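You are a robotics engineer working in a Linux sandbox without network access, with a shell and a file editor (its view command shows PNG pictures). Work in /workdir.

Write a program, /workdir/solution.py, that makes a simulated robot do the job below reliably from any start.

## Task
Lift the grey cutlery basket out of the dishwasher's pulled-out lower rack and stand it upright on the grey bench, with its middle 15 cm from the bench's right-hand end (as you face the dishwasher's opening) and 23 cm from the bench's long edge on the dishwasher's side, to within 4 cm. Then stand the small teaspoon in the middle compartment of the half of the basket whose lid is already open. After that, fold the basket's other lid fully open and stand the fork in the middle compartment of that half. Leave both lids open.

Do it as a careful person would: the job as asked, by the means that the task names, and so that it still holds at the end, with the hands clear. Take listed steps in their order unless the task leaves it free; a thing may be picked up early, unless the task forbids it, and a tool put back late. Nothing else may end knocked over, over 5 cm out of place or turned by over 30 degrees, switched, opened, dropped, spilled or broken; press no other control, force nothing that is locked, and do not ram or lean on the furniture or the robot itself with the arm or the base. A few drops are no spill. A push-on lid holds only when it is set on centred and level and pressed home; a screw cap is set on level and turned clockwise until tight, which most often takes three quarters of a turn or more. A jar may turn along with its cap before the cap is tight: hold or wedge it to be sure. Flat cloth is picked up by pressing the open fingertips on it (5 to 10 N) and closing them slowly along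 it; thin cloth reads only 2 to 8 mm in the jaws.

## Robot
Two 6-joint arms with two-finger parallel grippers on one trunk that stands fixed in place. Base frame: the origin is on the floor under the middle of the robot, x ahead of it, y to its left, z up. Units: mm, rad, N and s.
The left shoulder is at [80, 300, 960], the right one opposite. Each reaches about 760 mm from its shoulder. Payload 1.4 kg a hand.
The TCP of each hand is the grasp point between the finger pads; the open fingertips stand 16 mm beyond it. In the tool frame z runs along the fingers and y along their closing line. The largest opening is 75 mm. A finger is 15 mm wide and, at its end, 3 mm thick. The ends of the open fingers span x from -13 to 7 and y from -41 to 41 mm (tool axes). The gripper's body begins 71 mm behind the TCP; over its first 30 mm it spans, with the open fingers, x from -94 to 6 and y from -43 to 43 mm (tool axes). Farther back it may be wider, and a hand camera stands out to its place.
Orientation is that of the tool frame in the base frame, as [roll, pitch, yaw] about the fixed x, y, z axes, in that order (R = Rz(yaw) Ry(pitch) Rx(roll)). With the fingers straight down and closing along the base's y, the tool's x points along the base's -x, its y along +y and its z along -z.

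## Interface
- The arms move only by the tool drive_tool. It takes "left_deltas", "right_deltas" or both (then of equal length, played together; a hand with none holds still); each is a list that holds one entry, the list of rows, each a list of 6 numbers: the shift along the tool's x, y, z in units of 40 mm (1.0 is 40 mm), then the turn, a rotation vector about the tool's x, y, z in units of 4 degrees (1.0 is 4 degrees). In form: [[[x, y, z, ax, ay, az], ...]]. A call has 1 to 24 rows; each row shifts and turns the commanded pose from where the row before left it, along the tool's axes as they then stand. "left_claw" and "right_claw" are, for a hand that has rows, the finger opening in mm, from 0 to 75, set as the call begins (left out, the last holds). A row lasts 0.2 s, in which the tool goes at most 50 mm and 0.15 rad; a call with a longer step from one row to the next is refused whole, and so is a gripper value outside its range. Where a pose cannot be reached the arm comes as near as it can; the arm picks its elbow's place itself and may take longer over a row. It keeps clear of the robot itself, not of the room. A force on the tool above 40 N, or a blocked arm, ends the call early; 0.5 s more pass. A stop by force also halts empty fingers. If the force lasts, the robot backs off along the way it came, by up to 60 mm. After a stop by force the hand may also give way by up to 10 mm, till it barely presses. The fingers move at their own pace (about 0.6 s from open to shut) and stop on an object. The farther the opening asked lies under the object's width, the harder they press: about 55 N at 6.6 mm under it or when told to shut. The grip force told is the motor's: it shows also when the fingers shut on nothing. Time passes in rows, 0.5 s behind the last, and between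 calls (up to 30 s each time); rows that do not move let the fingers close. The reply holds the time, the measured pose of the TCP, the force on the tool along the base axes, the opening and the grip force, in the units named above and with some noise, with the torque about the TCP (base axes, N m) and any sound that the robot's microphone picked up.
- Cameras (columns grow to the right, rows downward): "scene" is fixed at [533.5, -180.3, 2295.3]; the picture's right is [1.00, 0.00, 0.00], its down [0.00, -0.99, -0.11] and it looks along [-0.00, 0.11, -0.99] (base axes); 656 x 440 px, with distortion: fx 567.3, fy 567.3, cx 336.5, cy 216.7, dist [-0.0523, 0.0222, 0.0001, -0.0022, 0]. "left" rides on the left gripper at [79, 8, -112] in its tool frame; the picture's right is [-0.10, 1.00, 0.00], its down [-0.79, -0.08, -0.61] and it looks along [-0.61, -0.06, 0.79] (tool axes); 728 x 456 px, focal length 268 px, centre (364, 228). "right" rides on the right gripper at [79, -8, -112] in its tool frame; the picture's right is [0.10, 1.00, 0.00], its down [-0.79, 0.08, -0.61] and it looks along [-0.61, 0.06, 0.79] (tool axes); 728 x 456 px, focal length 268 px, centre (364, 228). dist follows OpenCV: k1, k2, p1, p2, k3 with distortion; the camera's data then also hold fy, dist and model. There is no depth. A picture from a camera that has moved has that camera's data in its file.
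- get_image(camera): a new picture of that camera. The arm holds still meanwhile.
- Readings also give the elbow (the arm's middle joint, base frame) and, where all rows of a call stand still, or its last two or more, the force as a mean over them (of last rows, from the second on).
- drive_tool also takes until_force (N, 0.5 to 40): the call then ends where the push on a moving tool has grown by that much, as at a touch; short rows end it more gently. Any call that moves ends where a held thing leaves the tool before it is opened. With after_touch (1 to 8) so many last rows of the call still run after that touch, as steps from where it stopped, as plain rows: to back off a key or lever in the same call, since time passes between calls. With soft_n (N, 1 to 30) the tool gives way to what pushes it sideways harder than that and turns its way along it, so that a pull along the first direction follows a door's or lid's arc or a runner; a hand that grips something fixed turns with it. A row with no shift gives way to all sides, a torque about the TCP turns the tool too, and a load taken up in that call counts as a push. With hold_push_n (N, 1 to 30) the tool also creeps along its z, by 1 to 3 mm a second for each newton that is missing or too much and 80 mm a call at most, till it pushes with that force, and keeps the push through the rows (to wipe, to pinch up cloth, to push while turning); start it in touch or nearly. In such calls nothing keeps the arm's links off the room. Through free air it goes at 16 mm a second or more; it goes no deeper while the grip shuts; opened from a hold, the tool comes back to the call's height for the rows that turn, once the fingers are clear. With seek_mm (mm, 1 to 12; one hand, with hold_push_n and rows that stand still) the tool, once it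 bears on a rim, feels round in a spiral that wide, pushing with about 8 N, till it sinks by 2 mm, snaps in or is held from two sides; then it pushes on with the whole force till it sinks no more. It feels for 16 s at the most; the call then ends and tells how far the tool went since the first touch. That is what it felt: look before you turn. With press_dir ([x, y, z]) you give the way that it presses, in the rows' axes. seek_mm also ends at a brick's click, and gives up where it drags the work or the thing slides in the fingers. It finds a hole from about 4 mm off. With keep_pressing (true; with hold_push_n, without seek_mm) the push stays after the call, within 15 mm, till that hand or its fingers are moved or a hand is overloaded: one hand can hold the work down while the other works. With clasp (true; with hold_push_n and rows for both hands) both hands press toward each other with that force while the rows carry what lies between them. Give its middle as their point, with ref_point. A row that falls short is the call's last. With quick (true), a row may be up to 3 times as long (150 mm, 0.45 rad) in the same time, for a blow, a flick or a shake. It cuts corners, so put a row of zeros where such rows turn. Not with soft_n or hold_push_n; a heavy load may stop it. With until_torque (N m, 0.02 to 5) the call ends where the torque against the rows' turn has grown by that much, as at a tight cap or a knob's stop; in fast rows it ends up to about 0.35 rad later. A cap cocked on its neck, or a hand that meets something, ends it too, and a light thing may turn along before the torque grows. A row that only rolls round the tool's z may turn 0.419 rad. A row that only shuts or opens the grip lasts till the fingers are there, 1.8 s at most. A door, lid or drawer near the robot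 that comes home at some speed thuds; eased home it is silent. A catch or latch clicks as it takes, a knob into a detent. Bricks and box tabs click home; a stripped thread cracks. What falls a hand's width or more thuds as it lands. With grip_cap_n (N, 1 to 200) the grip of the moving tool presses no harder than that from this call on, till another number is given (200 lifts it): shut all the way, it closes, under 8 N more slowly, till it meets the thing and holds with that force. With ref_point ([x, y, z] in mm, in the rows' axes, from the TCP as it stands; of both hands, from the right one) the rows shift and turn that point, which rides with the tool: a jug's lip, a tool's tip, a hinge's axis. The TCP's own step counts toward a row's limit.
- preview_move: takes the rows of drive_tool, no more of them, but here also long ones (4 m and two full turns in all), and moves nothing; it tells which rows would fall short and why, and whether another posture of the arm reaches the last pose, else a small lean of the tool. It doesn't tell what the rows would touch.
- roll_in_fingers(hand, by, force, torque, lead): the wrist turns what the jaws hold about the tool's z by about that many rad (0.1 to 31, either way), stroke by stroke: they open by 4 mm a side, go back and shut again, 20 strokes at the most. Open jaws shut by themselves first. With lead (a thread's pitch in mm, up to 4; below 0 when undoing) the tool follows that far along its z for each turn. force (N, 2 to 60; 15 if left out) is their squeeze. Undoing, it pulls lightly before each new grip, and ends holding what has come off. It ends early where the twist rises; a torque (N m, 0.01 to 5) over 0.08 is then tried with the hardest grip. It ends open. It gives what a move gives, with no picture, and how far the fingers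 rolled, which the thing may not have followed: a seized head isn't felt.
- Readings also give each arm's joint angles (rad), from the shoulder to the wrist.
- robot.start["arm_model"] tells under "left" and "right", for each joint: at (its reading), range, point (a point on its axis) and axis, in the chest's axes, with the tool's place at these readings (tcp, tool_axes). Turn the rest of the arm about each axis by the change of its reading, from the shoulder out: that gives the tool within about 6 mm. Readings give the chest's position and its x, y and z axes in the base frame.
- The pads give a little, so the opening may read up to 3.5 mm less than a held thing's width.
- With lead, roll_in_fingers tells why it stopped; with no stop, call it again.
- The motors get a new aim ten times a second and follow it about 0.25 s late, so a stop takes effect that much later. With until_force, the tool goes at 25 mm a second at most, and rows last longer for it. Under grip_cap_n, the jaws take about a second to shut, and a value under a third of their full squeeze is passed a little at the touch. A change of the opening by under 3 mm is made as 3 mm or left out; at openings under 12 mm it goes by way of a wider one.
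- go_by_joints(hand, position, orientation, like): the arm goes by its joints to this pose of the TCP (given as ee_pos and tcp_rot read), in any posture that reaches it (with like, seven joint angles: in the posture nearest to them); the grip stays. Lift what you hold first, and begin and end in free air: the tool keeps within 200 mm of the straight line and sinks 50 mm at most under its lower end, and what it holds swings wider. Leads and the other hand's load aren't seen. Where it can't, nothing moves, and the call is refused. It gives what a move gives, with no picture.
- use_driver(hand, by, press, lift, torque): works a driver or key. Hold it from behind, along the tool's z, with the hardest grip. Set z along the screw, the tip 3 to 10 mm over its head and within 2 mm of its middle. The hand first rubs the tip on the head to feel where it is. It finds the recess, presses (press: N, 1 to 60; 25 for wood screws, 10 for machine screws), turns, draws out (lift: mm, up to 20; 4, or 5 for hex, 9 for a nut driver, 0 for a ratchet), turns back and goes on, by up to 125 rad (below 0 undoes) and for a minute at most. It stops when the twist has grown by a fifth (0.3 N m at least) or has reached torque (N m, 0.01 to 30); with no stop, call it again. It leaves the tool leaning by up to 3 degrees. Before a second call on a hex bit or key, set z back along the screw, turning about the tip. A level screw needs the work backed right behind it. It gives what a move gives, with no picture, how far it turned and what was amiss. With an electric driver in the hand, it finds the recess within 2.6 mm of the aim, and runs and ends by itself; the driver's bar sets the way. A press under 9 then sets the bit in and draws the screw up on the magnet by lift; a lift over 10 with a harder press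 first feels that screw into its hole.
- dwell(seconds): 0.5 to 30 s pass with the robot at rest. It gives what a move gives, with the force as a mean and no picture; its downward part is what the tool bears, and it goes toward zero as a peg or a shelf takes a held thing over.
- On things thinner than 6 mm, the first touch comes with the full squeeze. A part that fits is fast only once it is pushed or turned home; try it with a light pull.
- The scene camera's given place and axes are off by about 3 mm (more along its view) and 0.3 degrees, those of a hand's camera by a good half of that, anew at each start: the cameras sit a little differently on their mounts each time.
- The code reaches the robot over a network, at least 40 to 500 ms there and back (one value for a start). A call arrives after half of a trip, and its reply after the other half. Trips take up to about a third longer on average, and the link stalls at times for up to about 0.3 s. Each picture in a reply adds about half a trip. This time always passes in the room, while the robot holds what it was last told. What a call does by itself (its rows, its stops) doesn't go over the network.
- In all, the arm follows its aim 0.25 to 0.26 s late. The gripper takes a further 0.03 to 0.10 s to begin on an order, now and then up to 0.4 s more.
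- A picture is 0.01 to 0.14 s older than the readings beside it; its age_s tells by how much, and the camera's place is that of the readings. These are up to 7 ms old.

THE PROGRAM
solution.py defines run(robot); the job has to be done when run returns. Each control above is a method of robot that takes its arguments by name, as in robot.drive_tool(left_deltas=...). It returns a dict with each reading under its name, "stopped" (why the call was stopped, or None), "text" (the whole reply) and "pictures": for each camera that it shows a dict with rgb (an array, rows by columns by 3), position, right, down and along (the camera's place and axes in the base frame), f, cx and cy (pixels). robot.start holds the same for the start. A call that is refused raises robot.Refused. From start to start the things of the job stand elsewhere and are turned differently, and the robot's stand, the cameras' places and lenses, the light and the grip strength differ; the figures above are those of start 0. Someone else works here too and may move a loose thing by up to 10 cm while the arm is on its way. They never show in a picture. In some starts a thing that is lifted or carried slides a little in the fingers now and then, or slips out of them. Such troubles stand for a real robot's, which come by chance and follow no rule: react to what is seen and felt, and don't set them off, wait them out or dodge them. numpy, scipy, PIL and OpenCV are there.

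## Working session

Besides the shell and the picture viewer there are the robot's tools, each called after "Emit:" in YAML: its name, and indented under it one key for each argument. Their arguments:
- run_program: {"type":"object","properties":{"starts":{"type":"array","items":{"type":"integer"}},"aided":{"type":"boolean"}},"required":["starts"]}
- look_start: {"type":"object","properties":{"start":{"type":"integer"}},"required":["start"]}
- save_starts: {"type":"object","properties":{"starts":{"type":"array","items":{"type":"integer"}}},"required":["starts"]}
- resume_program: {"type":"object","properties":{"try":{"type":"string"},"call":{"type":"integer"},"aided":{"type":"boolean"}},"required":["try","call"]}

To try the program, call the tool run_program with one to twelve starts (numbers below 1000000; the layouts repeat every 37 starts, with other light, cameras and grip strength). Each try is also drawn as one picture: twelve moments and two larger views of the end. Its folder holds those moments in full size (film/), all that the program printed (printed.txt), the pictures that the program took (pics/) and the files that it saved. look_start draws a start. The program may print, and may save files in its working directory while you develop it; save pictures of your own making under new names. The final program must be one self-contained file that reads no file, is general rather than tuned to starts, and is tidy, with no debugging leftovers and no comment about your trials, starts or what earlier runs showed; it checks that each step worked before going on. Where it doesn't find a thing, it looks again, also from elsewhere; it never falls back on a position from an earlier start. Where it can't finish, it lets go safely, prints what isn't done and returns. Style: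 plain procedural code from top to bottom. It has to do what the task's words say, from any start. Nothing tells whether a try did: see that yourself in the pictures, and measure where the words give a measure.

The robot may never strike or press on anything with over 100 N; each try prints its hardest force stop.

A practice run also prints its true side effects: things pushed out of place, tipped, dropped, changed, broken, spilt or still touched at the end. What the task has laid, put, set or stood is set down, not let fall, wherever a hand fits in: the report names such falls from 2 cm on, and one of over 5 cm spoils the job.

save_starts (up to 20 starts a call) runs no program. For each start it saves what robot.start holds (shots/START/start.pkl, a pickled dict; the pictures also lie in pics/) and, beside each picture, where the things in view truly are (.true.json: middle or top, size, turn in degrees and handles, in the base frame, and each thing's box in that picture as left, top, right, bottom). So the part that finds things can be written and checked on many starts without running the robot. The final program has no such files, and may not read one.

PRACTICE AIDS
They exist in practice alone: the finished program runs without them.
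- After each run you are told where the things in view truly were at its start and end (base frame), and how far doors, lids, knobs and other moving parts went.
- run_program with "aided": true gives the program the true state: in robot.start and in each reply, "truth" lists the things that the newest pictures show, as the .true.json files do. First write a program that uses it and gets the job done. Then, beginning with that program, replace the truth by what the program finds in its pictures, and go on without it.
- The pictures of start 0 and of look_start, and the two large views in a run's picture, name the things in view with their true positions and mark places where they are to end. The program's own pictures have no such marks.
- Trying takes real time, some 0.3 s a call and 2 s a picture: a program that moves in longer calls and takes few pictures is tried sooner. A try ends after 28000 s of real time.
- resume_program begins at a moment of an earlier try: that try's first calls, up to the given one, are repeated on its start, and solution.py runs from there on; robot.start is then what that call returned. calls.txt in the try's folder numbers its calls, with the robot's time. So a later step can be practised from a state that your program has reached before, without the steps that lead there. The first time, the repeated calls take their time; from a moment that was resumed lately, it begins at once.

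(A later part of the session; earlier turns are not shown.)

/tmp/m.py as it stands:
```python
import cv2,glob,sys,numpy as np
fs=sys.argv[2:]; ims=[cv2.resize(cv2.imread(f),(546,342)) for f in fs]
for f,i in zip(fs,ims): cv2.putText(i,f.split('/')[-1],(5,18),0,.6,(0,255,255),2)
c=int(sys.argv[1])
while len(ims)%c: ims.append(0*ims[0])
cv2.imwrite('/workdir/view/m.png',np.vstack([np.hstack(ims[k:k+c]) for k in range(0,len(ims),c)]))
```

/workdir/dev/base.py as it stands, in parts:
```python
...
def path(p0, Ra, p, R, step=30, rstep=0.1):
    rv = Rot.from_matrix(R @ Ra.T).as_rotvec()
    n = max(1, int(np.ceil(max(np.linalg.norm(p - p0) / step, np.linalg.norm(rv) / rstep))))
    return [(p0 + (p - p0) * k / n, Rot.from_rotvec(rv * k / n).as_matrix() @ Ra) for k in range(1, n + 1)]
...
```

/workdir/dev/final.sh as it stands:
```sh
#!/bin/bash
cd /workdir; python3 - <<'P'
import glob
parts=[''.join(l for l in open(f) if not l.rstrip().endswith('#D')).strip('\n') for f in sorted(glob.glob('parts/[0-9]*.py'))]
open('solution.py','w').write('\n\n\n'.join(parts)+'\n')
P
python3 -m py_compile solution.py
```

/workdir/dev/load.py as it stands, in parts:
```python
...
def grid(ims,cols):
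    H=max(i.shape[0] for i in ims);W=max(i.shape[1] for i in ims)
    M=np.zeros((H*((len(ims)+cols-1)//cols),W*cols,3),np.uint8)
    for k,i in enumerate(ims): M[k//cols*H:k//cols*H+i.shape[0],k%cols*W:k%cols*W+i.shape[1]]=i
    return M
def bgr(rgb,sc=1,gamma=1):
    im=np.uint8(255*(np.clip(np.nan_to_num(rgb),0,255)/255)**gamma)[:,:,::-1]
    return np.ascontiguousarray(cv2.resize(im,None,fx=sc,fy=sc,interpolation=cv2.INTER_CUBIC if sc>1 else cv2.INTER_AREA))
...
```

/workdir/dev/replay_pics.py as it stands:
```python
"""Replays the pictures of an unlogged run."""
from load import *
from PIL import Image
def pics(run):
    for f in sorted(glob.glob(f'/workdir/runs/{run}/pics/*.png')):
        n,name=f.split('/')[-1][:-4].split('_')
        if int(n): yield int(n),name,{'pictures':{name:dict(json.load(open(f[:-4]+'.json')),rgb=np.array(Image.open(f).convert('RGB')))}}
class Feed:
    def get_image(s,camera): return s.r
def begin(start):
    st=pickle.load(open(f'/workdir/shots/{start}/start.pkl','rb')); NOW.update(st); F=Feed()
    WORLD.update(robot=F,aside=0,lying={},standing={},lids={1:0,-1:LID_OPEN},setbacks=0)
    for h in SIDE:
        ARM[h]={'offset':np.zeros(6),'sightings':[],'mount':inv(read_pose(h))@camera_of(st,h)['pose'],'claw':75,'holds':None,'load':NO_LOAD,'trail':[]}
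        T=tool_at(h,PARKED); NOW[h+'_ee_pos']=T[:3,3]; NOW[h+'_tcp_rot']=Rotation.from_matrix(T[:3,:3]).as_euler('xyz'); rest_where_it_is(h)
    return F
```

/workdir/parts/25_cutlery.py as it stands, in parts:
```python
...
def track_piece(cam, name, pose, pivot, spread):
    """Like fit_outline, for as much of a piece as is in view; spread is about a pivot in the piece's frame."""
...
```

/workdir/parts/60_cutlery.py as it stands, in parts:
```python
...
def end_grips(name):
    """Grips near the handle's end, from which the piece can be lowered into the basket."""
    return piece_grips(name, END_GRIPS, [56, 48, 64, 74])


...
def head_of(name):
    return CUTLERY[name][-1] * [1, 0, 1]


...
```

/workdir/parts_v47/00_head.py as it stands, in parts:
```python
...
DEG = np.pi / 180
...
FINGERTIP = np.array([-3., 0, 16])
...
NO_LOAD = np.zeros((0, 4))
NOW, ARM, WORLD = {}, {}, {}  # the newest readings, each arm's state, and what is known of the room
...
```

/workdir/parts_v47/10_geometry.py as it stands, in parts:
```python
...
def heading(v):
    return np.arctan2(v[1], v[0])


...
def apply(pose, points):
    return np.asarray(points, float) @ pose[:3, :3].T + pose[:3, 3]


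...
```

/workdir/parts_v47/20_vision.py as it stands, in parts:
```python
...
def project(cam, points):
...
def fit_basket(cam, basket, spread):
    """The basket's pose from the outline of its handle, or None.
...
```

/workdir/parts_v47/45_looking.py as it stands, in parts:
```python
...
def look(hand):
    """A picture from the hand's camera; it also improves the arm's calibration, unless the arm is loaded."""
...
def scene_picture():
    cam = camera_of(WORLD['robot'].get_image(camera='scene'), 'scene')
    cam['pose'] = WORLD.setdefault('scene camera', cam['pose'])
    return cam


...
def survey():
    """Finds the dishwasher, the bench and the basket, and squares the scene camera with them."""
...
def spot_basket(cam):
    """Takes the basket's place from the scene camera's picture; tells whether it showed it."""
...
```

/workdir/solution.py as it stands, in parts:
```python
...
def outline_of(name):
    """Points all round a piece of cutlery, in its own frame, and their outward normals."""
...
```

```bash
cd /workdir; dev/final.sh; python3 /tmp/u.py; grep -c "#D" solution.py; cp solution.py final_v48.py; export OMP_NUM_THREADS=1 OPENBLAS_NUM_THREADS=1; python3 - <<'E'
import sys; sys.path.insert(0,'/workdir')
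import solution as s
print([len(f(n)) for n in s.CUTLERY for f in (s.end_grips, s.relay_grips)], s.outline_of('fork',True)[0].shape)
E
```

```text
undefined set()
0
[7, 40, 14, 39] (174, 3)
```

Emit:
run_program:
  starts: [2012,2013,2014,2015,2016,2017,2018,2019,2020,2021,2022,2023]

```text
start 2012: the program ran to its end; ended at 520 s after 310 calls; force stops 0; side effects: none; picture: runs/049_start2012/film.png
truly, at the start (base frame, mm): cutlery basket middle [696.0, -236.0, 946.0], turned 165.0 degrees; loading bench top [1000.0, 85.0, 710.0], turned -180.0 degrees; teaspoon middle [522.0, 174.0, 717.0], turned -40.0 degrees; basket middle left well top [734.0, -246.0, 840.0], turned 165.0 degrees; right basket lid middle [649.0, -224.0, 965.0], turned to -0.0 degrees (shut 0.0, open 86.0); fork middle [261.0, 250.0, 721.0], turned 146.0 degrees; basket middle right well top [659.0, -226.0, 840.0], turned 165.0 degrees; steel dishwasher lower rack middle [710.0, -292.0, 880.0], slid to 525.0 (shut 0.0, open 525.0); left basket lid middle [710.0, -240.0, 1001.0], turned to 86.0 degrees (shut 0.0, open 86.0); steel dishwasher door middle [717.0, -266.0, 764.0], turned to 90.0 degrees (shut 0.0, open 90.0)
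truly, at the end (base frame, mm): cutlery basket middle [331.0, -42.0, 819.0], turned -104.0 degrees; loading bench top [1000.0, 85.0, 710.0], turned -180.0 degrees; teaspoon middle [354.0, -6.0, 777.0], turned 112.0 degrees; basket middle left well top [340.0, -4.0, 713.0], turned -104.0 degrees; right basket lid middle [327.0, -56.0, 874.0], turned to 86.0 degrees (shut 0.0, open 86.0); fork middle [318.0, -79.0, 809.0], turned -104.0 degrees; basket middle right well top [321.0, -80.0, 713.0], turned -104.0 degrees; left basket lid middle [334.0, -28.0, 874.0], turned to 86.0 degrees (shut 0.0, open 86.0)
truly, parts that move: right basket lid turns from 0 (shut) to 86 (open) degrees: -0 at the start, -0 to 86 on the way, 86 at the end; steel dishwasher lower rack slides from 0 (shut) to 525 (open) mm: 525 at the start, 525 to 525 on the way, 525 at the end; left basket lid turns from 0 (shut) to 86 (open) degrees: 86 at the start, 79.7 to 86 on the way, 86 at the end; steel dishwasher door turns from 0 (shut) to 90 (open) degrees: 90 at the start, 90 to 90 on the way, 90 at the end; steel dishwasher tablet cover slides from 0 (shut) to 66 (open) mm: 66 at the start, 66 to 66 on the way, 66 at the end; steel dishwasher cover release key slides from 0 (shut) to 2 (open) mm: -0 at the start, -0 to -0 on the way, -0 at the end
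Done.

start 2013: the program ran to its end; ended at 515 s after 251 calls; force stops 0; side effects: none; picture: runs/049_start2013/film.png
truly, at the start (base frame, mm): cutlery basket middle [696.0, -286.0, 946.0], turned 165.0 degrees; loading bench top [1000.0, 35.0, 710.0], turned -180.0 degrees; teaspoon middle [540.0, 179.0, 717.0], turned 167.0 degrees; right basket lid middle [649.0, -274.0, 965.0], turned to -0.0 degrees (shut 0.0, open 86.0); fork middle [286.0, 297.0, 721.0], turned -140.0 degrees; basket middle right well top [659.0, -276.0, 840.0], turned 165.0 degrees; steel dishwasher lower rack middle [710.0, -342.0, 880.0], slid to 525.0 (shut 0.0, open 525.0); left basket lid middle [710.0, -290.0, 1001.0], turned to 86.0 degrees (shut 0.0, open 86.0); steel dishwasher door middle [717.0, -316.0, 764.0], turned to 90.0 degrees (shut 0.0, open 90.0)
truly, at the end (base frame, mm): cutlery basket middle [329.0, -92.0, 819.0], turned -105.0 degrees; loading bench top [1000.0, 35.0, 710.0], turned -180.0 degrees; teaspoon middle [324.0, -62.0, 780.0], turned 4.0 degrees; basket middle left well top [339.0, -54.0, 713.0], turned -105.0 degrees; right basket lid middle [326.0, -106.0, 874.0], turned to 86.0 degrees (shut 0.0, open 86.0); fork middle [320.0, -126.0, 810.0], turned -95.0 degrees; basket middle right well top [319.0, -130.0, 713.0], turned -105.0 degrees; left basket lid middle [333.0, -78.0, 874.0], turned to 86.0 degrees (shut 0.0, open 86.0)
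truly, parts that move: right basket lid turns from 0 (shut) to 86 (open) degrees: -0 at the start, -0 to 86 on the way, 86 at the end; steel dishwasher lower rack slides from 0 (shut) to 525 (open) mm: 525 at the start, 524.9 to 525 on the way, 524.9 at the end; left basket lid turns from 0 (shut) to 86 (open) degrees: 86 at the start, 82.2 to 86 on the way, 86 at the end; steel dishwasher door turns from 0 (shut) to 90 (open) degrees: 90 at the start, 90 to 90 on the way, 90 at the end; steel dishwasher tablet cover slides from 0 (shut) to 66 (open) mm: 66 at the start, 66 to 66 on the way, 66 at the end; steel dishwasher cover release key slides from 0 (shut) to 2 (open) mm: -0 at the start, -0 to -0 on the way, -0 at the end
Done.

start 2014: the program ran to its end; ended at 605 s after 316 calls; force stops 0; side effects: none; picture: runs/049_start2014/film.png
truly, at the start (base frame, mm): cutlery basket middle [746.0, -286.0, 946.0], turned 165.0 degrees; loading bench top [1050.0, 35.0, 710.0], turned -180.0 degrees; teaspoon middle [463.0, 281.0, 717.0], turned 61.0 degrees; right basket lid middle [699.0, -274.0, 965.0], turned to -0.0 degrees (shut 0.0, open 86.0); fork middle [405.0, 75.0, 721.0], turned -169.0 degrees; steel dishwasher lower rack middle [760.0, -342.0, 880.0], slid to 525.0 (shut 0.0, open 525.0); left basket lid middle [760.0, -290.0, 1001.0], turned to 86.0 degrees (shut 0.0, open 86.0); steel dishwasher door middle [767.0, -316.0, 764.0], turned to 90.0 degrees (shut 0.0, open 90.0)
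truly, at the end (base frame, mm): cutlery basket middle [379.0, -88.0, 819.0], turned -105.0 degrees; loading bench top [1050.0, 35.0, 710.0], turned -180.0 degrees; teaspoon middle [476.0, 16.0, 717.0], turned 177.0 degrees; basket middle left well top [389.0, -51.0, 713.0], turned -105.0 degrees; right basket lid middle [375.0, -103.0, 874.0], turned to 86.0 degrees (shut 0.0, open 86.0); fork middle [388.0, -122.0, 810.0], turned 170.0 degrees; basket middle right well top [369.0, -126.0, 713.0], turned -105.0 degrees; left basket lid middle [383.0, -74.0, 874.0], turned to 85.9 degrees (shut 0.0, open 86.0)
truly, parts that move: right basket lid turns from 0 (shut) to 86 (open) degrees: -0 at the start, -0 to 86 on the way, 86 at the end; steel dishwasher lower rack slides from 0 (shut) to 525 (open) mm: 525 at the start, 525 to 525 on the way, 525 at the end; left basket lid turns from 0 (shut) to 86 (open) degrees: 86 at the start, 85.5 to 86 on the way, 85.9 at the end; steel dishwasher door turns from 0 (shut) to 90 (open) degrees: 90 at the start, 90 to 90 on the way, 90 at the end; steel dishwasher tablet cover slides from 0 (shut) to 66 (open) mm: 66 at the start, 66 to 66 on the way, 66 at the end; steel dishwasher cover release key slides from 0 (shut) to 2 (open) mm: -0 at the start, -0 to -0 on the way, -0 at the end
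Done.

start 2015: the program ran to its end; ended at 455 s after 252 calls; force stops 0; side effects: none; picture: runs/049_start2015/film.png
truly, at the start (base frame, mm): cutlery basket middle [696.0, -236.0, 946.0], turned 165.0 degrees; loading bench top [1000.0, 85.0, 710.0], turned -180.0 degrees; teaspoon middle [413.0, 182.0, 717.0], turned -103.0 degrees; right basket lid middle [649.0, -224.0, 965.0], turned to -0.0 degrees (shut 0.0, open 86.0); fork middle [229.0, 208.0, 721.0], turned -56.0 degrees; basket middle right well top [659.0, -226.0, 840.0], turned 165.0 degrees; steel dishwasher lower rack middle [710.0, -292.0, 880.0], slid to 525.0 (shut 0.0, open 525.0); left basket lid middle [710.0, -240.0, 1001.0], turned to 86.0 degrees (shut 0.0, open 86.0); steel dishwasher door middle [717.0, -266.0, 764.0], turned to 90.0 degrees (shut 0.0, open 90.0)
truly, at the end (base frame, mm): cutlery basket middle [330.0, -35.0, 819.0], turned -106.0 degrees; loading bench top [1000.0, 85.0, 710.0], turned -180.0 degrees; teaspoon middle [333.0, 5.0, 779.0], turned 74.0 degrees; right basket lid middle [326.0, -49.0, 874.0], turned to 86.0 degrees (shut 0.0, open 86.0); fork middle [322.0, -72.0, 809.0], turned -94.0 degrees; basket middle right well top [320.0, -73.0, 713.0], turned -106.0 degrees; left basket lid middle [334.0, -21.0, 874.0], turned to 86.0 degrees (shut 0.0, open 86.0)
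truly, parts that move: right basket lid turns from 0 (shut) to 86 (open) degrees: -0 at the start, -0 to 86 on the way, 86 at the end; steel dishwasher lower rack slides from 0 (shut) to 525 (open) mm: 525 at the start, 524.9 to 525 on the way, 524.9 at the end; left basket lid turns from 0 (shut) to 86 (open) degrees: 86 at the start, 85.8 to 86 on the way, 86 at the end; steel dishwasher door turns from 0 (shut) to 90 (open) degrees: 90 at the start, 90 to 90 on the way, 90 at the end; steel dishwasher tablet cover slides from 0 (shut) to 66 (open) mm: 66 at the start, 66 to 66 on the way, 66 at the end; steel dishwasher cover release key slides from 0 (shut) to 2 (open) mm: -0 at the start, -0 to -0 on the way, -0 at the end
Setback: the fork cannot be taken that way
Done.

start 2016: the program ran to its end; ended at 528 s after 274 calls; force stops 0; side effects: none; picture: runs/049_start2016/film.png
truly, at the start (base frame, mm): cutlery basket middle [696.0, -286.0, 946.0], turned 165.0 degrees; loading bench top [1000.0, 35.0, 710.0], turned -180.0 degrees; teaspoon middle [531.0, 215.0, 717.0], turned -27.0 degrees; right basket lid middle [649.0, -274.0, 965.0], turned to -0.0 degrees (shut 0.0, open 86.0); fork middle [332.0, 277.0, 721.0], turned -175.0 degrees; steel dishwasher lower rack middle [710.0, -342.0, 880.0], slid to 525.0 (shut 0.0, open 525.0); left basket lid middle [710.0, -290.0, 1001.0], turned to 86.0 degrees (shut 0.0, open 86.0); steel dishwasher door middle [717.0, -316.0, 764.0], turned to 90.0 degrees (shut 0.0, open 90.0)
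truly, at the end (base frame, mm): cutlery basket middle [330.0, -88.0, 819.0], turned -104.0 degrees; loading bench top [1000.0, 35.0, 710.0], turned -180.0 degrees; teaspoon middle [328.0, -46.0, 777.0], turned 32.0 degrees; basket middle left well top [340.0, -50.0, 713.0], turned -104.0 degrees; right basket lid middle [326.0, -102.0, 874.0], turned to 86.0 degrees (shut 0.0, open 86.0); fork middle [320.0, -127.0, 808.0], turned -101.0 degrees; basket middle right well top [320.0, -125.0, 713.0], turned -104.0 degrees; left basket lid middle [334.0, -73.0, 874.0], turned to 86.0 degrees (shut 0.0, open 86.0)
truly, parts that move: right basket lid turns from 0 (shut) to 86 (open) degrees: -0 at the start, -0 to 86 on the way, 86 at the end; steel dishwasher lower rack slides from 0 (shut) to 525 (open) mm: 525 at the start, 525 to 525 on the way, 525 at the end; left basket lid turns from 0 (shut) to 86 (open) degrees: 86 at the start, 78.8 to 86 on the way, 86 at the end; steel dishwasher door turns from 0 (shut) to 90 (open) degrees: 90 at the start, 90 to 90 on the way, 90 at the end; steel dishwasher tablet cover slides from 0 (shut) to 66 (open) mm: 66 at the start, 66 to 66 on the way, 66 at the end; steel dishwasher cover release key slides from 0 (shut) to 2 (open) mm: -0 at the start, -0 to -0 on the way, -0 at the end
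Setback: the right arm was stopped in row 7 (right hand): the held thing left the tool; the commanded pose is now the measured one
Done.

start 2017: the program ran to its end; ended at 537 s after 244 calls; force stops 0; side effects: none; picture: runs/049_start2017/film.png
truly, at the start (base frame, mm): cutlery basket middle [696.0, -236.0, 946.0], turned 165.0 degrees; loading bench top [1000.0, 85.0, 710.0], turned -180.0 degrees; teaspoon middle [319.0, 130.0, 717.0], turned -177.0 degrees; right basket lid middle [649.0, -224.0, 965.0], turned to -0.0 degrees (shut 0.0, open 86.0); fork middle [360.0, 285.0, 721.0], turned 112.0 degrees; basket middle right well top [659.0, -226.0, 840.0], turned 165.0 degrees; steel dishwasher lower rack middle [710.0, -292.0, 880.0], slid to 525.0 (shut 0.0, open 525.0); left basket lid middle [710.0, -240.0, 1001.0], turned to 86.0 degrees (shut 0.0, open 86.0); steel dishwasher door middle [717.0, -266.0, 764.0], turned to 90.0 degrees (shut 0.0, open 90.0)
truly, at the end (base frame, mm): cutlery basket middle [332.0, -43.0, 819.0], turned -105.0 degrees; loading bench top [1000.0, 85.0, 710.0], turned -180.0 degrees; teaspoon middle [331.0, -5.0, 780.0], turned 51.0 degrees; basket middle left well top [342.0, -6.0, 713.0], turned -105.0 degrees; right basket lid middle [328.0, -57.0, 874.0], turned to 86.0 degrees (shut 0.0, open 86.0); fork middle [319.0, -76.0, 810.0], turned -101.0 degrees; basket middle right well top [322.0, -81.0, 713.0], turned -105.0 degrees; left basket lid middle [336.0, -29.0, 874.0], turned to 85.9 degrees (shut 0.0, open 86.0)
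truly, parts that move: right basket lid turns from 0 (shut) to 86 (open) degrees: -0 at the start, -0 to 86 on the way, 86 at the end; steel dishwasher lower rack slides from 0 (shut) to 525 (open) mm: 525 at the start, 525 to 525 on the way, 525 at the end; left basket lid turns from 0 (shut) to 86 (open) degrees: 86 at the start, 83.9 to 86 on the way, 85.9 at the end; steel dishwasher door turns from 0 (shut) to 90 (open) degrees: 90 at the start, 90 to 90 on the way, 90 at the end; steel dishwasher tablet cover slides from 0 (shut) to 66 (open) mm: 66 at the start, 66 to 66 on the way, 66 at the end; steel dishwasher cover release key slides from 0 (shut) to 2 (open) mm: -0 at the start, -0 to -0 on the way, -0 at the end
Done.

start 2018: the program ran to its end; ended at 599 s after 311 calls; force stops 0; side effects: none; picture: runs/049_start2018/film.png
truly, at the start (base frame, mm): cutlery basket middle [696.0, -236.0, 946.0], turned 165.0 degrees; loading bench top [1000.0, 85.0, 710.0], turned -180.0 degrees; teaspoon middle [566.0, 270.0, 717.0], turned 33.0 degrees; right basket lid middle [649.0, -224.0, 965.0], turned to -0.0 degrees (shut 0.0, open 86.0); fork middle [263.0, 344.0, 721.0], turned -84.0 degrees; basket middle right well top [659.0, -226.0, 840.0], turned 165.0 degrees; steel dishwasher lower rack middle [710.0, -292.0, 880.0], slid to 525.0 (shut 0.0, open 525.0); left basket lid middle [710.0, -240.0, 1001.0], turned to 86.0 degrees (shut 0.0, open 86.0); steel dishwasher door middle [717.0, -266.0, 764.0], turned to 90.0 degrees (shut 0.0, open 90.0)
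truly, at the end (base frame, mm): cutlery basket middle [333.0, -44.0, 819.0], turned -105.0 degrees; loading bench top [1000.0, 85.0, 710.0], turned -180.0 degrees; teaspoon middle [336.0, -14.0, 782.0], turned 47.0 degrees; basket middle left well top [343.0, -6.0, 713.0], turned -105.0 degrees; right basket lid middle [329.0, -58.0, 874.0], turned to 85.9 degrees (shut 0.0, open 86.0); fork middle [295.0, -105.0, 806.0], turned 25.0 degrees; basket middle right well top [323.0, -81.0, 713.0], turned -105.0 degrees; left basket lid middle [337.0, -30.0, 874.0], turned to 85.9 degrees (shut 0.0, open 86.0)
truly, parts that move: right basket lid turns from 0 (shut) to 86 (open) degrees: -0 at the start, -0 to 86 on the way, 85.9 at the end; steel dishwasher lower rack slides from 0 (shut) to 525 (open) mm: 525 at the start, 525 to 525 on the way, 525 at the end; left basket lid turns from 0 (shut) to 86 (open) degrees: 86 at the start, 79.4 to 86 on the way, 85.9 at the end; steel dishwasher door turns from 0 (shut) to 90 (open) degrees: 90 at the start, 90 to 90 on the way, 90 at the end; steel dishwasher tablet cover slides from 0 (shut) to 66 (open) mm: 66 at the start, 66 to 66 on the way, 66 at the end; steel dishwasher cover release key slides from 0 (shut) to 2 (open) mm: -0 at the start, -0 to -0 on the way, -0 at the end
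Setback: the fork is not where it was
Setback: the left arm was stopped in row 7 (left hand): the held thing left the tool; the commanded pose is now the measured one
The fork slipped out of the fingers over its compartment.
Done.

start 2019: the program ran to its end; ended at 542 s after 293 calls; force stops 0; side effects: none; picture: runs/049_start2019/film.png
truly, at the start (base frame, mm): cutlery basket middle [696.0, -236.0, 946.0], turned 165.0 degrees; loading bench top [1000.0, 85.0, 710.0], turned -180.0 degrees; teaspoon middle [476.0, 231.0, 717.0], turned -117.0 degrees; right basket lid middle [649.0, -224.0, 965.0], turned to -0.0 degrees (shut 0.0, open 86.0); fork middle [309.0, 191.0, 721.0], turned 81.0 degrees; basket middle right well top [659.0, -226.0, 840.0], turned 165.0 degrees; steel dishwasher lower rack middle [710.0, -292.0, 880.0], slid to 525.0 (shut 0.0, open 525.0); left basket lid middle [710.0, -240.0, 1001.0], turned to 86.0 degrees (shut 0.0, open 86.0); steel dishwasher door middle [717.0, -266.0, 764.0], turned to 90.0 degrees (shut 0.0, open 90.0)
truly, at the end (base frame, mm): cutlery basket middle [328.0, -44.0, 819.0], turned -105.0 degrees; loading bench top [1000.0, 85.0, 710.0], turned -180.0 degrees; teaspoon middle [343.0, -7.0, 779.0], turned 63.0 degrees; basket middle left well top [338.0, -6.0, 713.0], turned -105.0 degrees; right basket lid middle [325.0, -58.0, 874.0], turned to 86.0 degrees (shut 0.0, open 86.0); fork middle [328.0, -74.0, 810.0], turned -100.0 degrees; basket middle right well top [319.0, -81.0, 713.0], turned -105.0 degrees; left basket lid middle [332.0, -29.0, 874.0], turned to 86.0 degrees (shut 0.0, open 86.0)
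truly, parts that move: right basket lid turns from 0 (shut) to 86 (open) degrees: -0 at the start, -0 to 86 on the way, 86 at the end; steel dishwasher lower rack slides from 0 (shut) to 525 (open) mm: 525 at the start, 525 to 525 on the way, 525 at the end; left basket lid turns from 0 (shut) to 86 (open) degrees: 86 at the start, 82.7 to 86 on the way, 86 at the end; steel dishwasher door turns from 0 (shut) to 90 (open) degrees: 90 at the start, 90 to 90 on the way, 90 at the end; steel dishwasher tablet cover slides from 0 (shut) to 66 (open) mm: 66 at the start, 66 to 66 on the way, 66 at the end; steel dishwasher cover release key slides from 0 (shut) to 2 (open) mm: -0 at the start, -0 to -0 on the way, -0 at the end
Setback: the left arm was stopped in row 7 (left hand): the held thing left the tool; the commanded pose is now the measured one
Setback: the fork cannot be taken that way
Done.

start 2020: the program ran to its end; ended at 1137 s after 517 calls; force stops 0; side effects: none; picture: runs/049_start2020/film.png
truly, at the start (base frame, mm): cutlery basket middle [361.0, -695.0, 946.0], turned 120.0 degrees; loading bench top [803.0, -682.0, 710.0], turned 135.0 degrees; teaspoon middle [562.0, -62.0, 717.0], turned 178.0 degrees; right basket lid middle [336.0, -653.0, 965.0], turned to -0.0 degrees (shut 0.0, open 86.0); fork middle [373.0, -83.0, 721.0], turned 131.0 degrees; left basket lid middle [368.0, -707.0, 1001.0], turned to 86.0 degrees (shut 0.0, open 86.0); steel dishwasher lower rack middle [331.0, -744.0, 880.0], slid to 525.0 (shut 0.0, open 525.0); steel dishwasher door middle [354.0, -731.0, 764.0], turned to 90.0 degrees (shut 0.0, open 90.0); steel dishwasher tablet cover middle [552.0, -584.0, 814.0], slid to 66.0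 (shut 0.0, open 66.0)
truly, at the end (base frame, mm): cutlery basket middle [252.0, -275.0, 819.0], turned -1.0 degrees; loading bench top [803.0, -682.0, 710.0], turned 135.0 degrees; teaspoon middle [201.0, -261.0, 780.0], turned -110.0 degrees; basket middle left well top [213.0, -274.0, 713.0], turned -1.0 degrees; right basket lid middle [267.0, -276.0, 874.0], turned to 85.9 degrees (shut 0.0, open 86.0); fork middle [314.0, -249.0, 810.0], turned -86.0 degrees; left basket lid middle [237.0, -275.0, 874.0], turned to 85.9 degrees (shut 0.0, open 86.0); steel dishwasher lower rack middle [331.0, -744.0, 880.0], slid to 525.0 (shut 0.0, open 525.0)
truly, parts that move: right basket lid turns from 0 (shut) to 86 (open) degrees: -0 at the start, -0 to 86 on the way, 85.9 at the end; left basket lid turns from 0 (shut) to 86 (open) degrees: 86 at the start, 80.5 to 86 on the way, 85.9 at the end; steel dishwasher lower rack slides from 0 (shut) to 525 (open) mm: 525 at the start, 525 to 525 on the way, 525 at the end; steel dishwasher door turns from 0 (shut) to 90 (open) degrees: 90 at the start, 90 to 90 on the way, 90 at the end; steel dishwasher tablet cover slides from 0 (shut) to 66 (open) mm: 66 at the start, 66 to 66 on the way, 66 at the end; steel dishwasher cover release key slides from 0 (shut) to 2 (open) mm: -0 at the start, -0 to -0 on the way, -0 at the end
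Setback: the right arm was stopped in row 6 (right hand): the held thing left the tool; the commanded pose is now the measured one
Setback: the right arm was stopped in row 5 (right hand): the held thing left the tool; the commanded pose is now the measured one
Setback: the left arm was stopped in row 7 (left hand): the held thing left the tool; the commanded pose is now the measured one
Done.

start 2021: the program ran to its end; ended at 1288 s after 610 calls; force stops 0; side effects: none; picture: runs/049_start2021/film.png
truly, at the start (base frame, mm): cutlery basket middle [361.0, -695.0, 946.0], turned 120.0 degrees; loading bench top [803.0, -682.0, 710.0], turned 135.0 degrees; teaspoon middle [547.0, -156.0, 717.0], turned -123.0 degrees; right basket lid middle [336.0, -653.0, 965.0], turned to -0.0 degrees (shut 0.0, open 86.0); fork middle [419.0, 12.0, 721.0], turned 76.0 degrees; left basket lid middle [368.0, -707.0, 1001.0], turned to 86.0 degrees (shut 0.0, open 86.0); steel dishwasher lower rack middle [331.0, -744.0, 880.0], slid to 525.0 (shut 0.0, open 525.0); steel dishwasher door middle [354.0, -731.0, 764.0], turned to 90.0 degrees (shut 0.0, open 90.0); steel dishwasher tablet cover middle [552.0, -584.0, 814.0], slid to 66.0 (shut 0.0, open 66.0)
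truly, at the end (base frame, mm): cutlery basket middle [248.0, -280.0, 819.0], turned 0.0 degrees; loading bench top [803.0, -682.0, 710.0], turned 135.0 degrees; teaspoon middle [212.0, -266.0, 779.0], turned -140.0 degrees; right basket lid middle [263.0, -280.0, 874.0], turned to 86.0 degrees (shut 0.0, open 86.0); fork middle [317.0, -259.0, 804.0], turned -114.0 degrees; basket middle right well top [287.0, -280.0, 713.0], turned 0.0 degrees; left basket lid middle [234.0, -280.0, 874.0], turned to 85.9 degrees (shut 0.0, open 86.0)
truly, parts that move: right basket lid turns from 0 (shut) to 86 (open) degrees: -0 at the start, -0 to 86 on the way, 86 at the end; left basket lid turns from 0 (shut) to 86 (open) degrees: 86 at the start, 85.6 to 86 on the way, 85.9 at the end; steel dishwasher lower rack slides from 0 (shut) to 525 (open) mm: 525 at the start, 525 to 525 on the way, 525 at the end; steel dishwasher door turns from 0 (shut) to 90 (open) degrees: 90 at the start, 90 to 90 on the way, 90 at the end; steel dishwasher tablet cover slides from 0 (shut) to 66 (open) mm: 66 at the start, 66 to 66 on the way, 66 at the end; steel dishwasher cover release key slides from 0 (shut) to 2 (open) mm: -0 at the start, -0 to -0 on the way, -0 at the end
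Setback: the right arm falls short
Setback: the right arm falls short
Setback: the right arm falls short
Setback: the right arm was stopped in row 7 (right hand): the held thing left the tool; the commanded pose is now the measured one
Setback: the teaspoon is not on the floor of its compartment
Setback: the left arm has not come where it was sent
Setback: the left arm has not come where it was sent
Setback: the lid is not to be seen clearly
Setback: the lid is not to be seen clearly
Setback: the lid is not to be seen clearly
Done.

start 2022: the program ran to its end; ended at 497 s after 241 calls; force stops 0; side effects: none; picture: runs/049_start2022/film.png
truly, at the start (base frame, mm): cutlery basket middle [696.0, -236.0, 946.0], turned 165.0 degrees; loading bench top [1000.0, 85.0, 710.0], turned -180.0 degrees; teaspoon middle [278.0, 169.0, 717.0], turned -91.0 degrees; right basket lid middle [649.0, -224.0, 965.0], turned to -0.0 degrees (shut 0.0, open 86.0); fork middle [333.0, 355.0, 721.0], turned -134.0 degrees; basket middle right well top [659.0, -226.0, 840.0], turned 165.0 degrees; steel dishwasher lower rack middle [710.0, -292.0, 880.0], slid to 525.0 (shut 0.0, open 525.0); left basket lid middle [710.0, -240.0, 1001.0], turned to 86.0 degrees (shut 0.0, open 86.0); steel dishwasher door middle [717.0, -266.0, 764.0], turned to 90.0 degrees (shut 0.0, open 90.0)
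truly, at the end (base frame, mm): cutlery basket middle [324.0, -47.0, 819.0], turned -100.0 degrees; loading bench top [1000.0, 85.0, 710.0], turned -180.0 degrees; teaspoon middle [319.0, -8.0, 777.0], turned 30.0 degrees; basket middle left well top [331.0, -8.0, 713.0], turned -100.0 degrees; right basket lid middle [322.0, -61.0, 874.0], turned to 86.0 degrees (shut 0.0, open 86.0); fork middle [323.0, -74.0, 811.0], turned 93.0 degrees; basket middle right well top [318.0, -85.0, 713.0], turned -100.0 degrees; left basket lid middle [327.0, -32.0, 874.0], turned to 86.0 degrees (shut 0.0, open 86.0)
truly, parts that move: right basket lid turns from 0 (shut) to 86 (open) degrees: -0 at the start, -0 to 86 on the way, 86 at the end; steel dishwasher lower rack slides from 0 (shut) to 525 (open) mm: 525 at the start, 525 to 525 on the way, 525 at the end; left basket lid turns from 0 (shut) to 86 (open) degrees: 86 at the start, 80.1 to 86 on the way, 86 at the end; steel dishwasher door turns from 0 (shut) to 90 (open) degrees: 90 at the start, 90 to 90 on the way, 90 at the end; steel dishwasher tablet cover slides from 0 (shut) to 66 (open) mm: 66 at the start, 66 to 66 on the way, 66 at the end; steel dishwasher cover release key slides from 0 (shut) to 2 (open) mm: -0 at the start, -0 to -0 on the way, -0 at the end
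Done.

start 2023: the program ran to its end; ended at 559 s after 283 calls; force stops 1, the hardest at 40 N; side effects: none; picture: runs/049_start2023/film.png
truly, at the start (base frame, mm): cutlery basket middle [696.0, -236.0, 946.0], turned 165.0 degrees; loading bench top [1000.0, 85.0, 710.0], turned -180.0 degrees; teaspoon middle [520.0, 236.0, 717.0], turned 125.0 degrees; right basket lid middle [649.0, -224.0, 965.0], turned to -0.0 degrees (shut 0.0, open 86.0); fork middle [272.0, 141.0, 721.0], turned 10.0 degrees; basket middle right well top [659.0, -226.0, 840.0], turned 165.0 degrees; steel dishwasher lower rack middle [710.0, -292.0, 880.0], slid to 525.0 (shut 0.0, open 525.0); left basket lid middle [710.0, -240.0, 1001.0], turned to 86.0 degrees (shut 0.0, open 86.0); steel dishwasher door middle [717.0, -266.0, 764.0], turned to 90.0 degrees (shut 0.0, open 90.0)
truly, at the end (base frame, mm): cutlery basket middle [334.0, -36.0, 819.0], turned -105.0 degrees; loading bench top [1000.0, 85.0, 710.0], turned -180.0 degrees; teaspoon middle [333.0, -5.0, 778.0], turned 8.0 degrees; basket middle left well top [344.0, 1.0, 713.0], turned -105.0 degrees; right basket lid middle [330.0, -50.0, 874.0], turned to 86.0 degrees (shut 0.0, open 86.0); fork middle [316.0, -65.0, 810.0], turned -91.0 degrees; basket middle right well top [324.0, -74.0, 713.0], turned -105.0 degrees; left basket lid middle [338.0, -22.0, 874.0], turned to 85.9 degrees (shut 0.0, open 86.0)
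truly, parts that move: right basket lid turns from 0 (shut) to 86 (open) degrees: -0 at the start, -0 to 86 on the way, 86 at the end; steel dishwasher lower rack slides from 0 (shut) to 525 (open) mm: 525 at the start, 525 to 525 on the way, 525 at the end; left basket lid turns from 0 (shut) to 86 (open) degrees: 86 at the start, 82.6 to 86 on the way, 85.9 at the end; steel dishwasher door turns from 0 (shut) to 90 (open) degrees: 90 at the start, 90 to 90 on the way, 90 at the end; steel dishwasher tablet cover slides from 0 (shut) to 66 (open) mm: 66 at the start, 66 to 66 on the way, 66 at the end; steel dishwasher cover release key slides from 0 (shut) to 2 (open) mm: -0 at the start, -0 to -0 on the way, -0 at the end; steel dishwasher programme dial turns from 0 (shut) to 135 (open) degrees: 90 at the start, 90 to 90 on the way, 90 at the end
Setback: the right arm finds no place to look from
Setback: the right arm was stopped in row 1 (right hand): the force on the tool passed its limit at 40 N (the readings are from after the stop); the commanded pose is now the measured one
Done.
```

```bash
cd /workdir; ls runs/049_start2014/pics | grep png | tr '\n' ' '
```

```text
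000_left.png 000_right.png 000_scene.png 004_scene.png 005_left.png 006_right.png 007_scene.png 010_left.png 013_scene.png 016_left.png 019_scene.png 024_left.png 034_left.png 046_left.png 068_right.png 071_right.png 083_scene.png 086_scene.png 107_scene.png 108_scene.png 110_left.png 113_scene.png 117_left.png 121_left.png 135_left.png 158_scene.png 161_left.png 166_left.png 180_left.png 183_left.png 185_left.png 190_left.png 213_scene.png 215_right.png 218_right.png 239_scene.png 241_right.png 245_right.png 255_scene.png 257_right.png 259_scene.png 262_left.png 267_left.png 278_left.png 295_scene.png 299_right.png 303_right.png 317_right.png 320_right.png 325_right.png 328_right.png 346_scene.png 348_right.png 350_scene.png 352_left.png 354_scene.png 
```

View /workdir/runs/049_start2014/film.png

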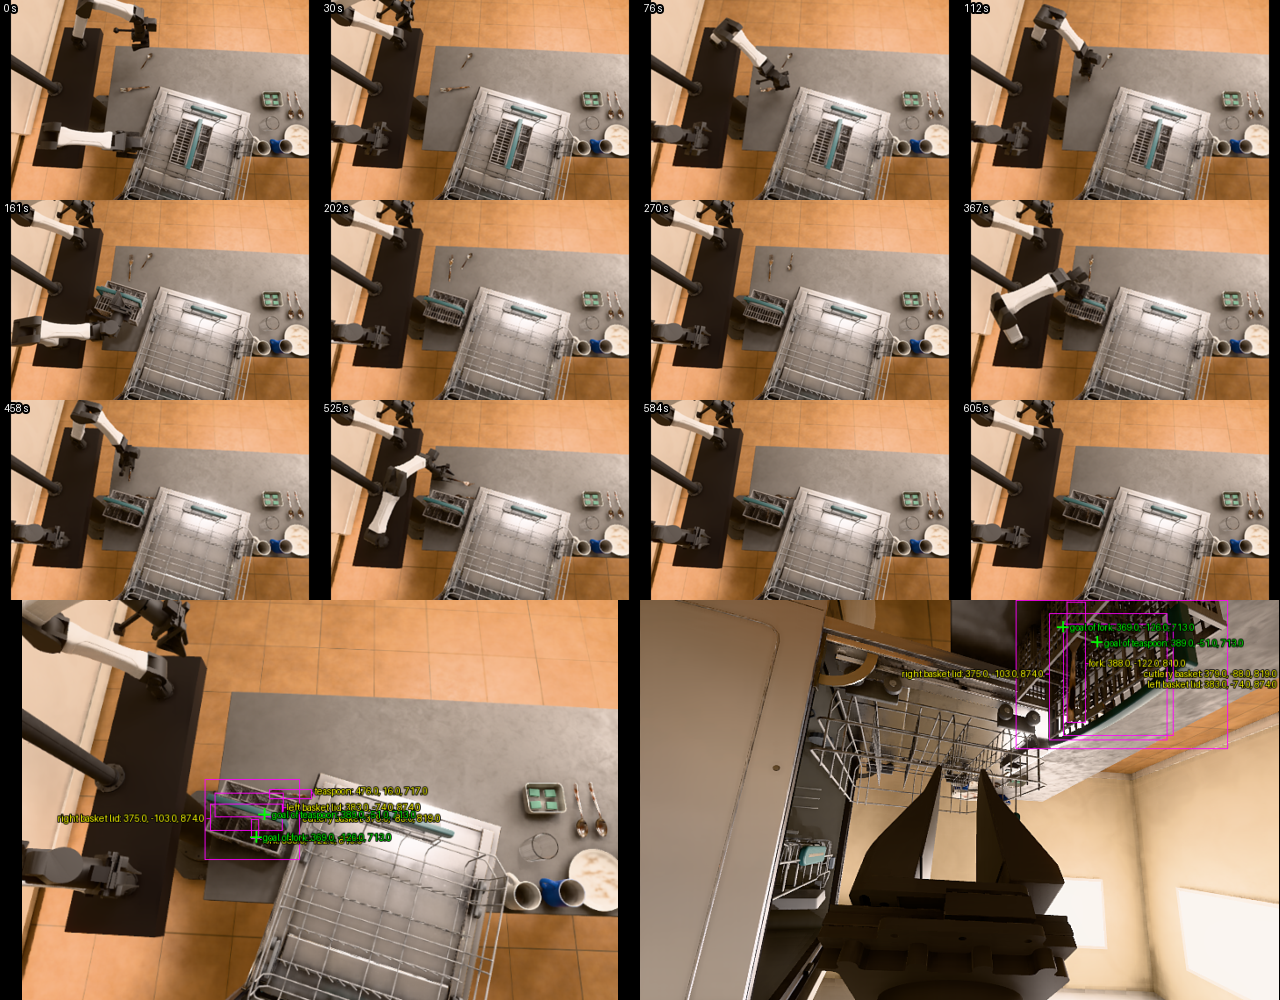

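```bash
cd /workdir/runs/049_start2014/pics; python3 /tmp/m.py 3 161_left.png 166_left.png 180_left.png 183_left.png 185_left.png 190_left.png 213_scene.png 215_right.png 352_left.png; cd ..; awk '$2>300 && $2<385' calls.txt | tr '\n' ';'; ls film
```

```text
150 301.1 s drive_tool;151 302.1 s drive_tool;152 302.5 s get_image;153 308.6 s drive_tool;154 310.2 s drive_tool;155 310.5 s get_image;156 313.0 s drive_tool;157 313.3 s get_image;158 315.2 s drive_tool;159 316.2 s drive_tool;160 317.3 s drive_tool;161 317.6 s get_image;162 319.2 s drive_tool;163 320.2 s drive_tool;164 321.9 s drive_tool;165 322.9 s drive_tool;166 323.9 s drive_tool;167 324.9 s drive_tool;168 326.1 s drive_tool;169 327.7 s drive_tool;170 329.4 s drive_tool;171 330.4 s drive_tool;172 331.4 s drive_tool;173 332.4 s drive_tool;174 333.4 s drive_tool;175 334.4 s drive_tool;176 335.5 s drive_tool;177 336.5 s drive_tool;178 337.5 s drive_tool;179 338.8 s drive_tool;180 340.4 s drive_tool;181 343.4 s drive_tool;182 348.1 s drive_tool;183 348.4 s get_image;184 353.9 s drive_tool;185 354.2 s get_image;186 360.8 s drive_tool;187 363.2 s drive_tool;188 363.5 s get_image;189 366.3 s drive_tool;190 367.3 s drive_tool;191 368.9 s drive_tool;192 370.7 s drive_tool;193 371.9 s drive_tool;194 373.0 s drive_tool;195 374.0 s drive_tool;196 375.3 s drive_tool;197 376.3 s drive_tool;198 377.3 s drive_tool;199 378.3 s drive_tool;200 379.4 s drive_tool;201 380.4 s drive_tool;202 381.4 s drive_tool;203 382.7 s drive_tool;204 384.3 s drive_tool;00_0s.png
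01_30s.png
02_76s.png
03_112s.png
04_161s.png
05_202s.png
06_270s.png
07_367s.png
08_458s.png
09_525s.png
10_584s.png
11_605s.png
```

View /workdir/view/m.png

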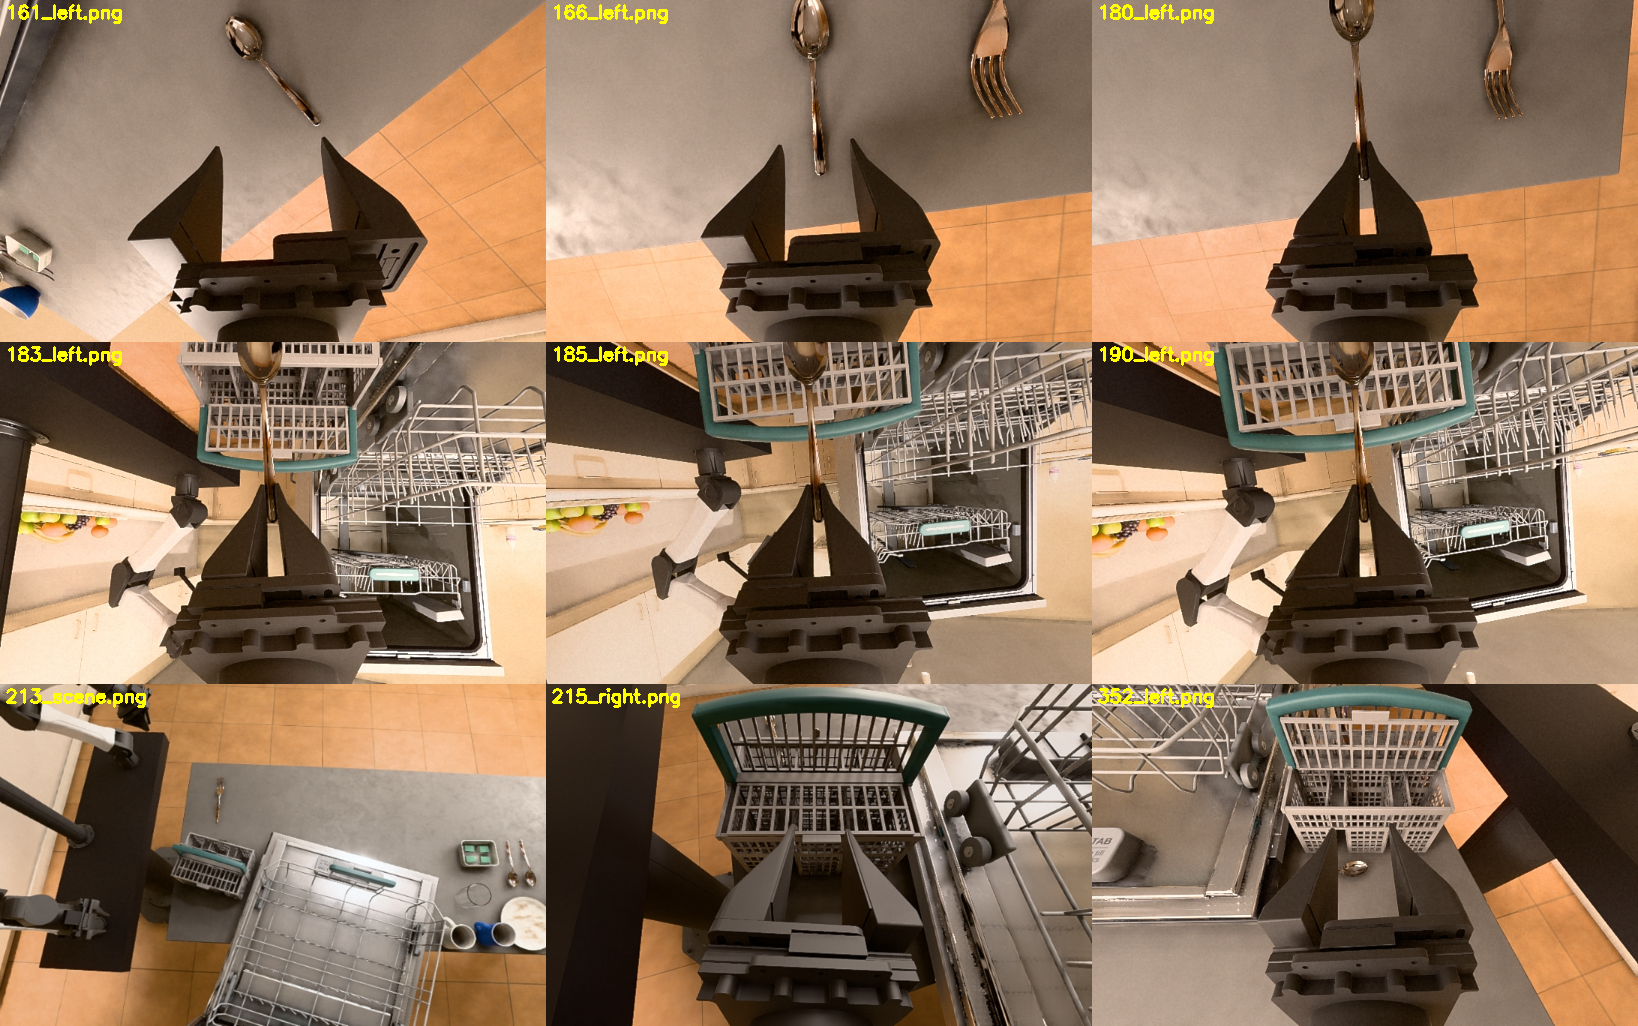

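Emit:
save_starts:
  starts: [2014]

```text
shots/2014: start.pkl, pics/000_scene.true.json, pics/000_right.true.json, pics/000_left.true.json
```

```bash
cd /workdir; cat > dev/t165.py <<'E'
from replay_pics import *
F=begin(2014); crops=[]
for n,name,r in pics('049_start2014'):
    F.r=r
    if name=='scene':
        if 'bench' not in WORLD: survey()
        cam=scene_picture()
        if n in (158,213,239,295,354):
            spot_basket(cam); print(n,'scene basket',WORLD['basket'][:3,3],heading(WORLD['basket'][:,0])/DEG)
            u,v=np.int32(project(cam,np.array([[430,-30,740.]]))[0]); crops.append(cv2.resize(bgr(cam['rgb'],1,.7)[v-55:v+45,u-65:u+55],None,fx=4.5,fy=4.5,interpolation=cv2.INTER_CUBIC))
        continue
    if n>220: continue
    held=n in (46,135,180,183,185,190); NOW[name+'_opening']=8 if held else 75
    ARM[name]['load']=np.zeros((1,4)) if held else NO_LOAD
    cam=look(name)
    if n in (110,183,185,190):
        T=cam['pose']@inv(ARM[name]['mount']); B=fit_basket(cam,WORLD['basket'],[14,14,10,.004,.004,.02])
        print(n,'hand basket',B[:3,3],heading(B[:,0])/DEG,fit_basket.info[:3],'tool in it',(inv(B)@T)[:3,3],(inv(B)@T)[:3,2]*100,'offset',ARM[name]['offset']/DEG)
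        if n>180:
            for g in end_grips('teaspoon'):
                p,s=track_piece(cam,'teaspoon',T@inv(g),apply(g,FINGERTIP),[7,1.5,.5,.01,.004,.025])
                if s>0.15: print('     grip',round(np.arcsin(-g[2,2])/DEG),round(float(s),2),'head',apply(inv(B)@p,head_of('teaspoon')),'bowl',apply(inv(B)@p,[46,0,2]),'axis',(inv(B)@p)[:3,0]*100,(inv(B)@p)[:3,2]*100)
cv2.imwrite('/workdir/view/m.png',grid(crops,3))
E
export OMP_NUM_THREADS=1 OPENBLAS_NUM_THREADS=1; python3 dev/t165.py; grep -h "^[0-9]* foot \[\|^[0-9]* touch \[" runs/045_start301[2-8]/printed.txt | awk '{print $2,$3,$4,$5,$6}' | tr '\n' ';'
```

```text
foot [-47.7 3.5 141.4] l;foot [-48.3 2.7 106.4] l;foot [-47.3 1.8 66.2] l;foot [-48.1 1.1 31. ];touch [-40.5 4.5 11.7] 26;foot [ 58.9 3.4 126.;foot [58.9 3.1 91.2] r;foot [57.7 2.1 51.6] r;foot [58.1 2.1 16.5] r;touch [49.2 4.4 4. ];foot [-72.1 3.1 133.5] l;foot [-72.5 2.4 98.6] l;foot [-71.7 3.8 64.8] l;foot [-71.5 5.2 29.6] l;touch [-70.5 5.3 0.5] 26;foot [ 57. -8.5 136.9];foot [ 59.3 -6.7 101.5];foot [60.3 -7.5 62.6] r;foot [59.8 -7.9 27.7] r;touch [50.6 -5. 10.7] 26;foot [-52.7 -3.9 132.6] l;foot [-52.5 -5.8 97.1] l;foot [-52.5 -6.1 57.4] l;foot [-53.8 -7. 22.2] l;touch [-46.7 -3.5 3. ];foot [ 63. 7.8 123.;foot [61.1 6.4 88.4] r;foot [61.1 7.4 50.9] r;foot [61.3 7.2 15.5] r;touch [58.8 8. 10.5] 26;foot [-62.4 -2.6 133.7] l;foot [-61.7 -3.1 99.7] l;foot [-60.9 -2.9 61.6] l;foot [-61.5 -3.1 25. ];touch [-58.5 1. -1.8] 26;foot [ 65.7 -8.6 130.2];foot [66. -7. 95.9] r;foot [ 65. -10.9 57.8];foot [ 64.2 -10.5 22.5];touch [57.2 -8.4 5.6] 26;foot [-50.5 -3.8 136.6] l;foot [-50.8 -5. 101.4] l;foot [-49.6 -4.3 60.8] l;foot [-49. -4.9 26.3] l;touch [-44.6 1.3 2.1] 26;foot [ 63. 0.8 134.3];foot [62.6 -0. 98.4] r;foot [64.7 -1.1 58.3] r;foot [64.6 -1.1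 22.3] r;touch [56.7 3.6 10.4] 26;foot [-47.5 -9.8 144.4] l;foot [-47. -10. 107.9] l;foot [-45.9 -9.5 69.2] l;foot [-46.4 -9.4 34.7] l;touch [-43.1 -8.2 3.7] 26;foot [ 69.3 -2.7 128.3];foot [68.7 -1.8 94.8] r;foot [69.2 -2. 54.8] r;foot [69.6 -2.3 20.3] r;touch [61.8 1.6 2.5] 26;foot [-41.8 -11.2 142.7] l;foot [-42.2 -11.4 107.2] l;foot [-42.1 -11.9 68.8] l;foot [-42.6 -13.5 32.4] l;touch [-36.5 -7.5 7.1] 26;foot [ 59.4 0.7 119.1];foot [58. 2.3 84.2] r;foot [57.2 4.7 45.2] r;foot [55.4 5.6 8.3] r;touch [50.4 7.7 -9.4] 26;Traceback (most recent call last):
  File "/workdir/dev/t165.py", line 18, in <module>
    print(n,'hand basket',B[:3,3],heading(B[:,0])/DEG,fit_basket.info[:3],'tool in it',(inv(B)@T)[:3,3],(inv(B)@T)[:3,2]*100,'offset',ARM[name]['offset']/DEG)
                          ~^^^^^^
TypeError: 'NoneType' object is not subscriptable
```

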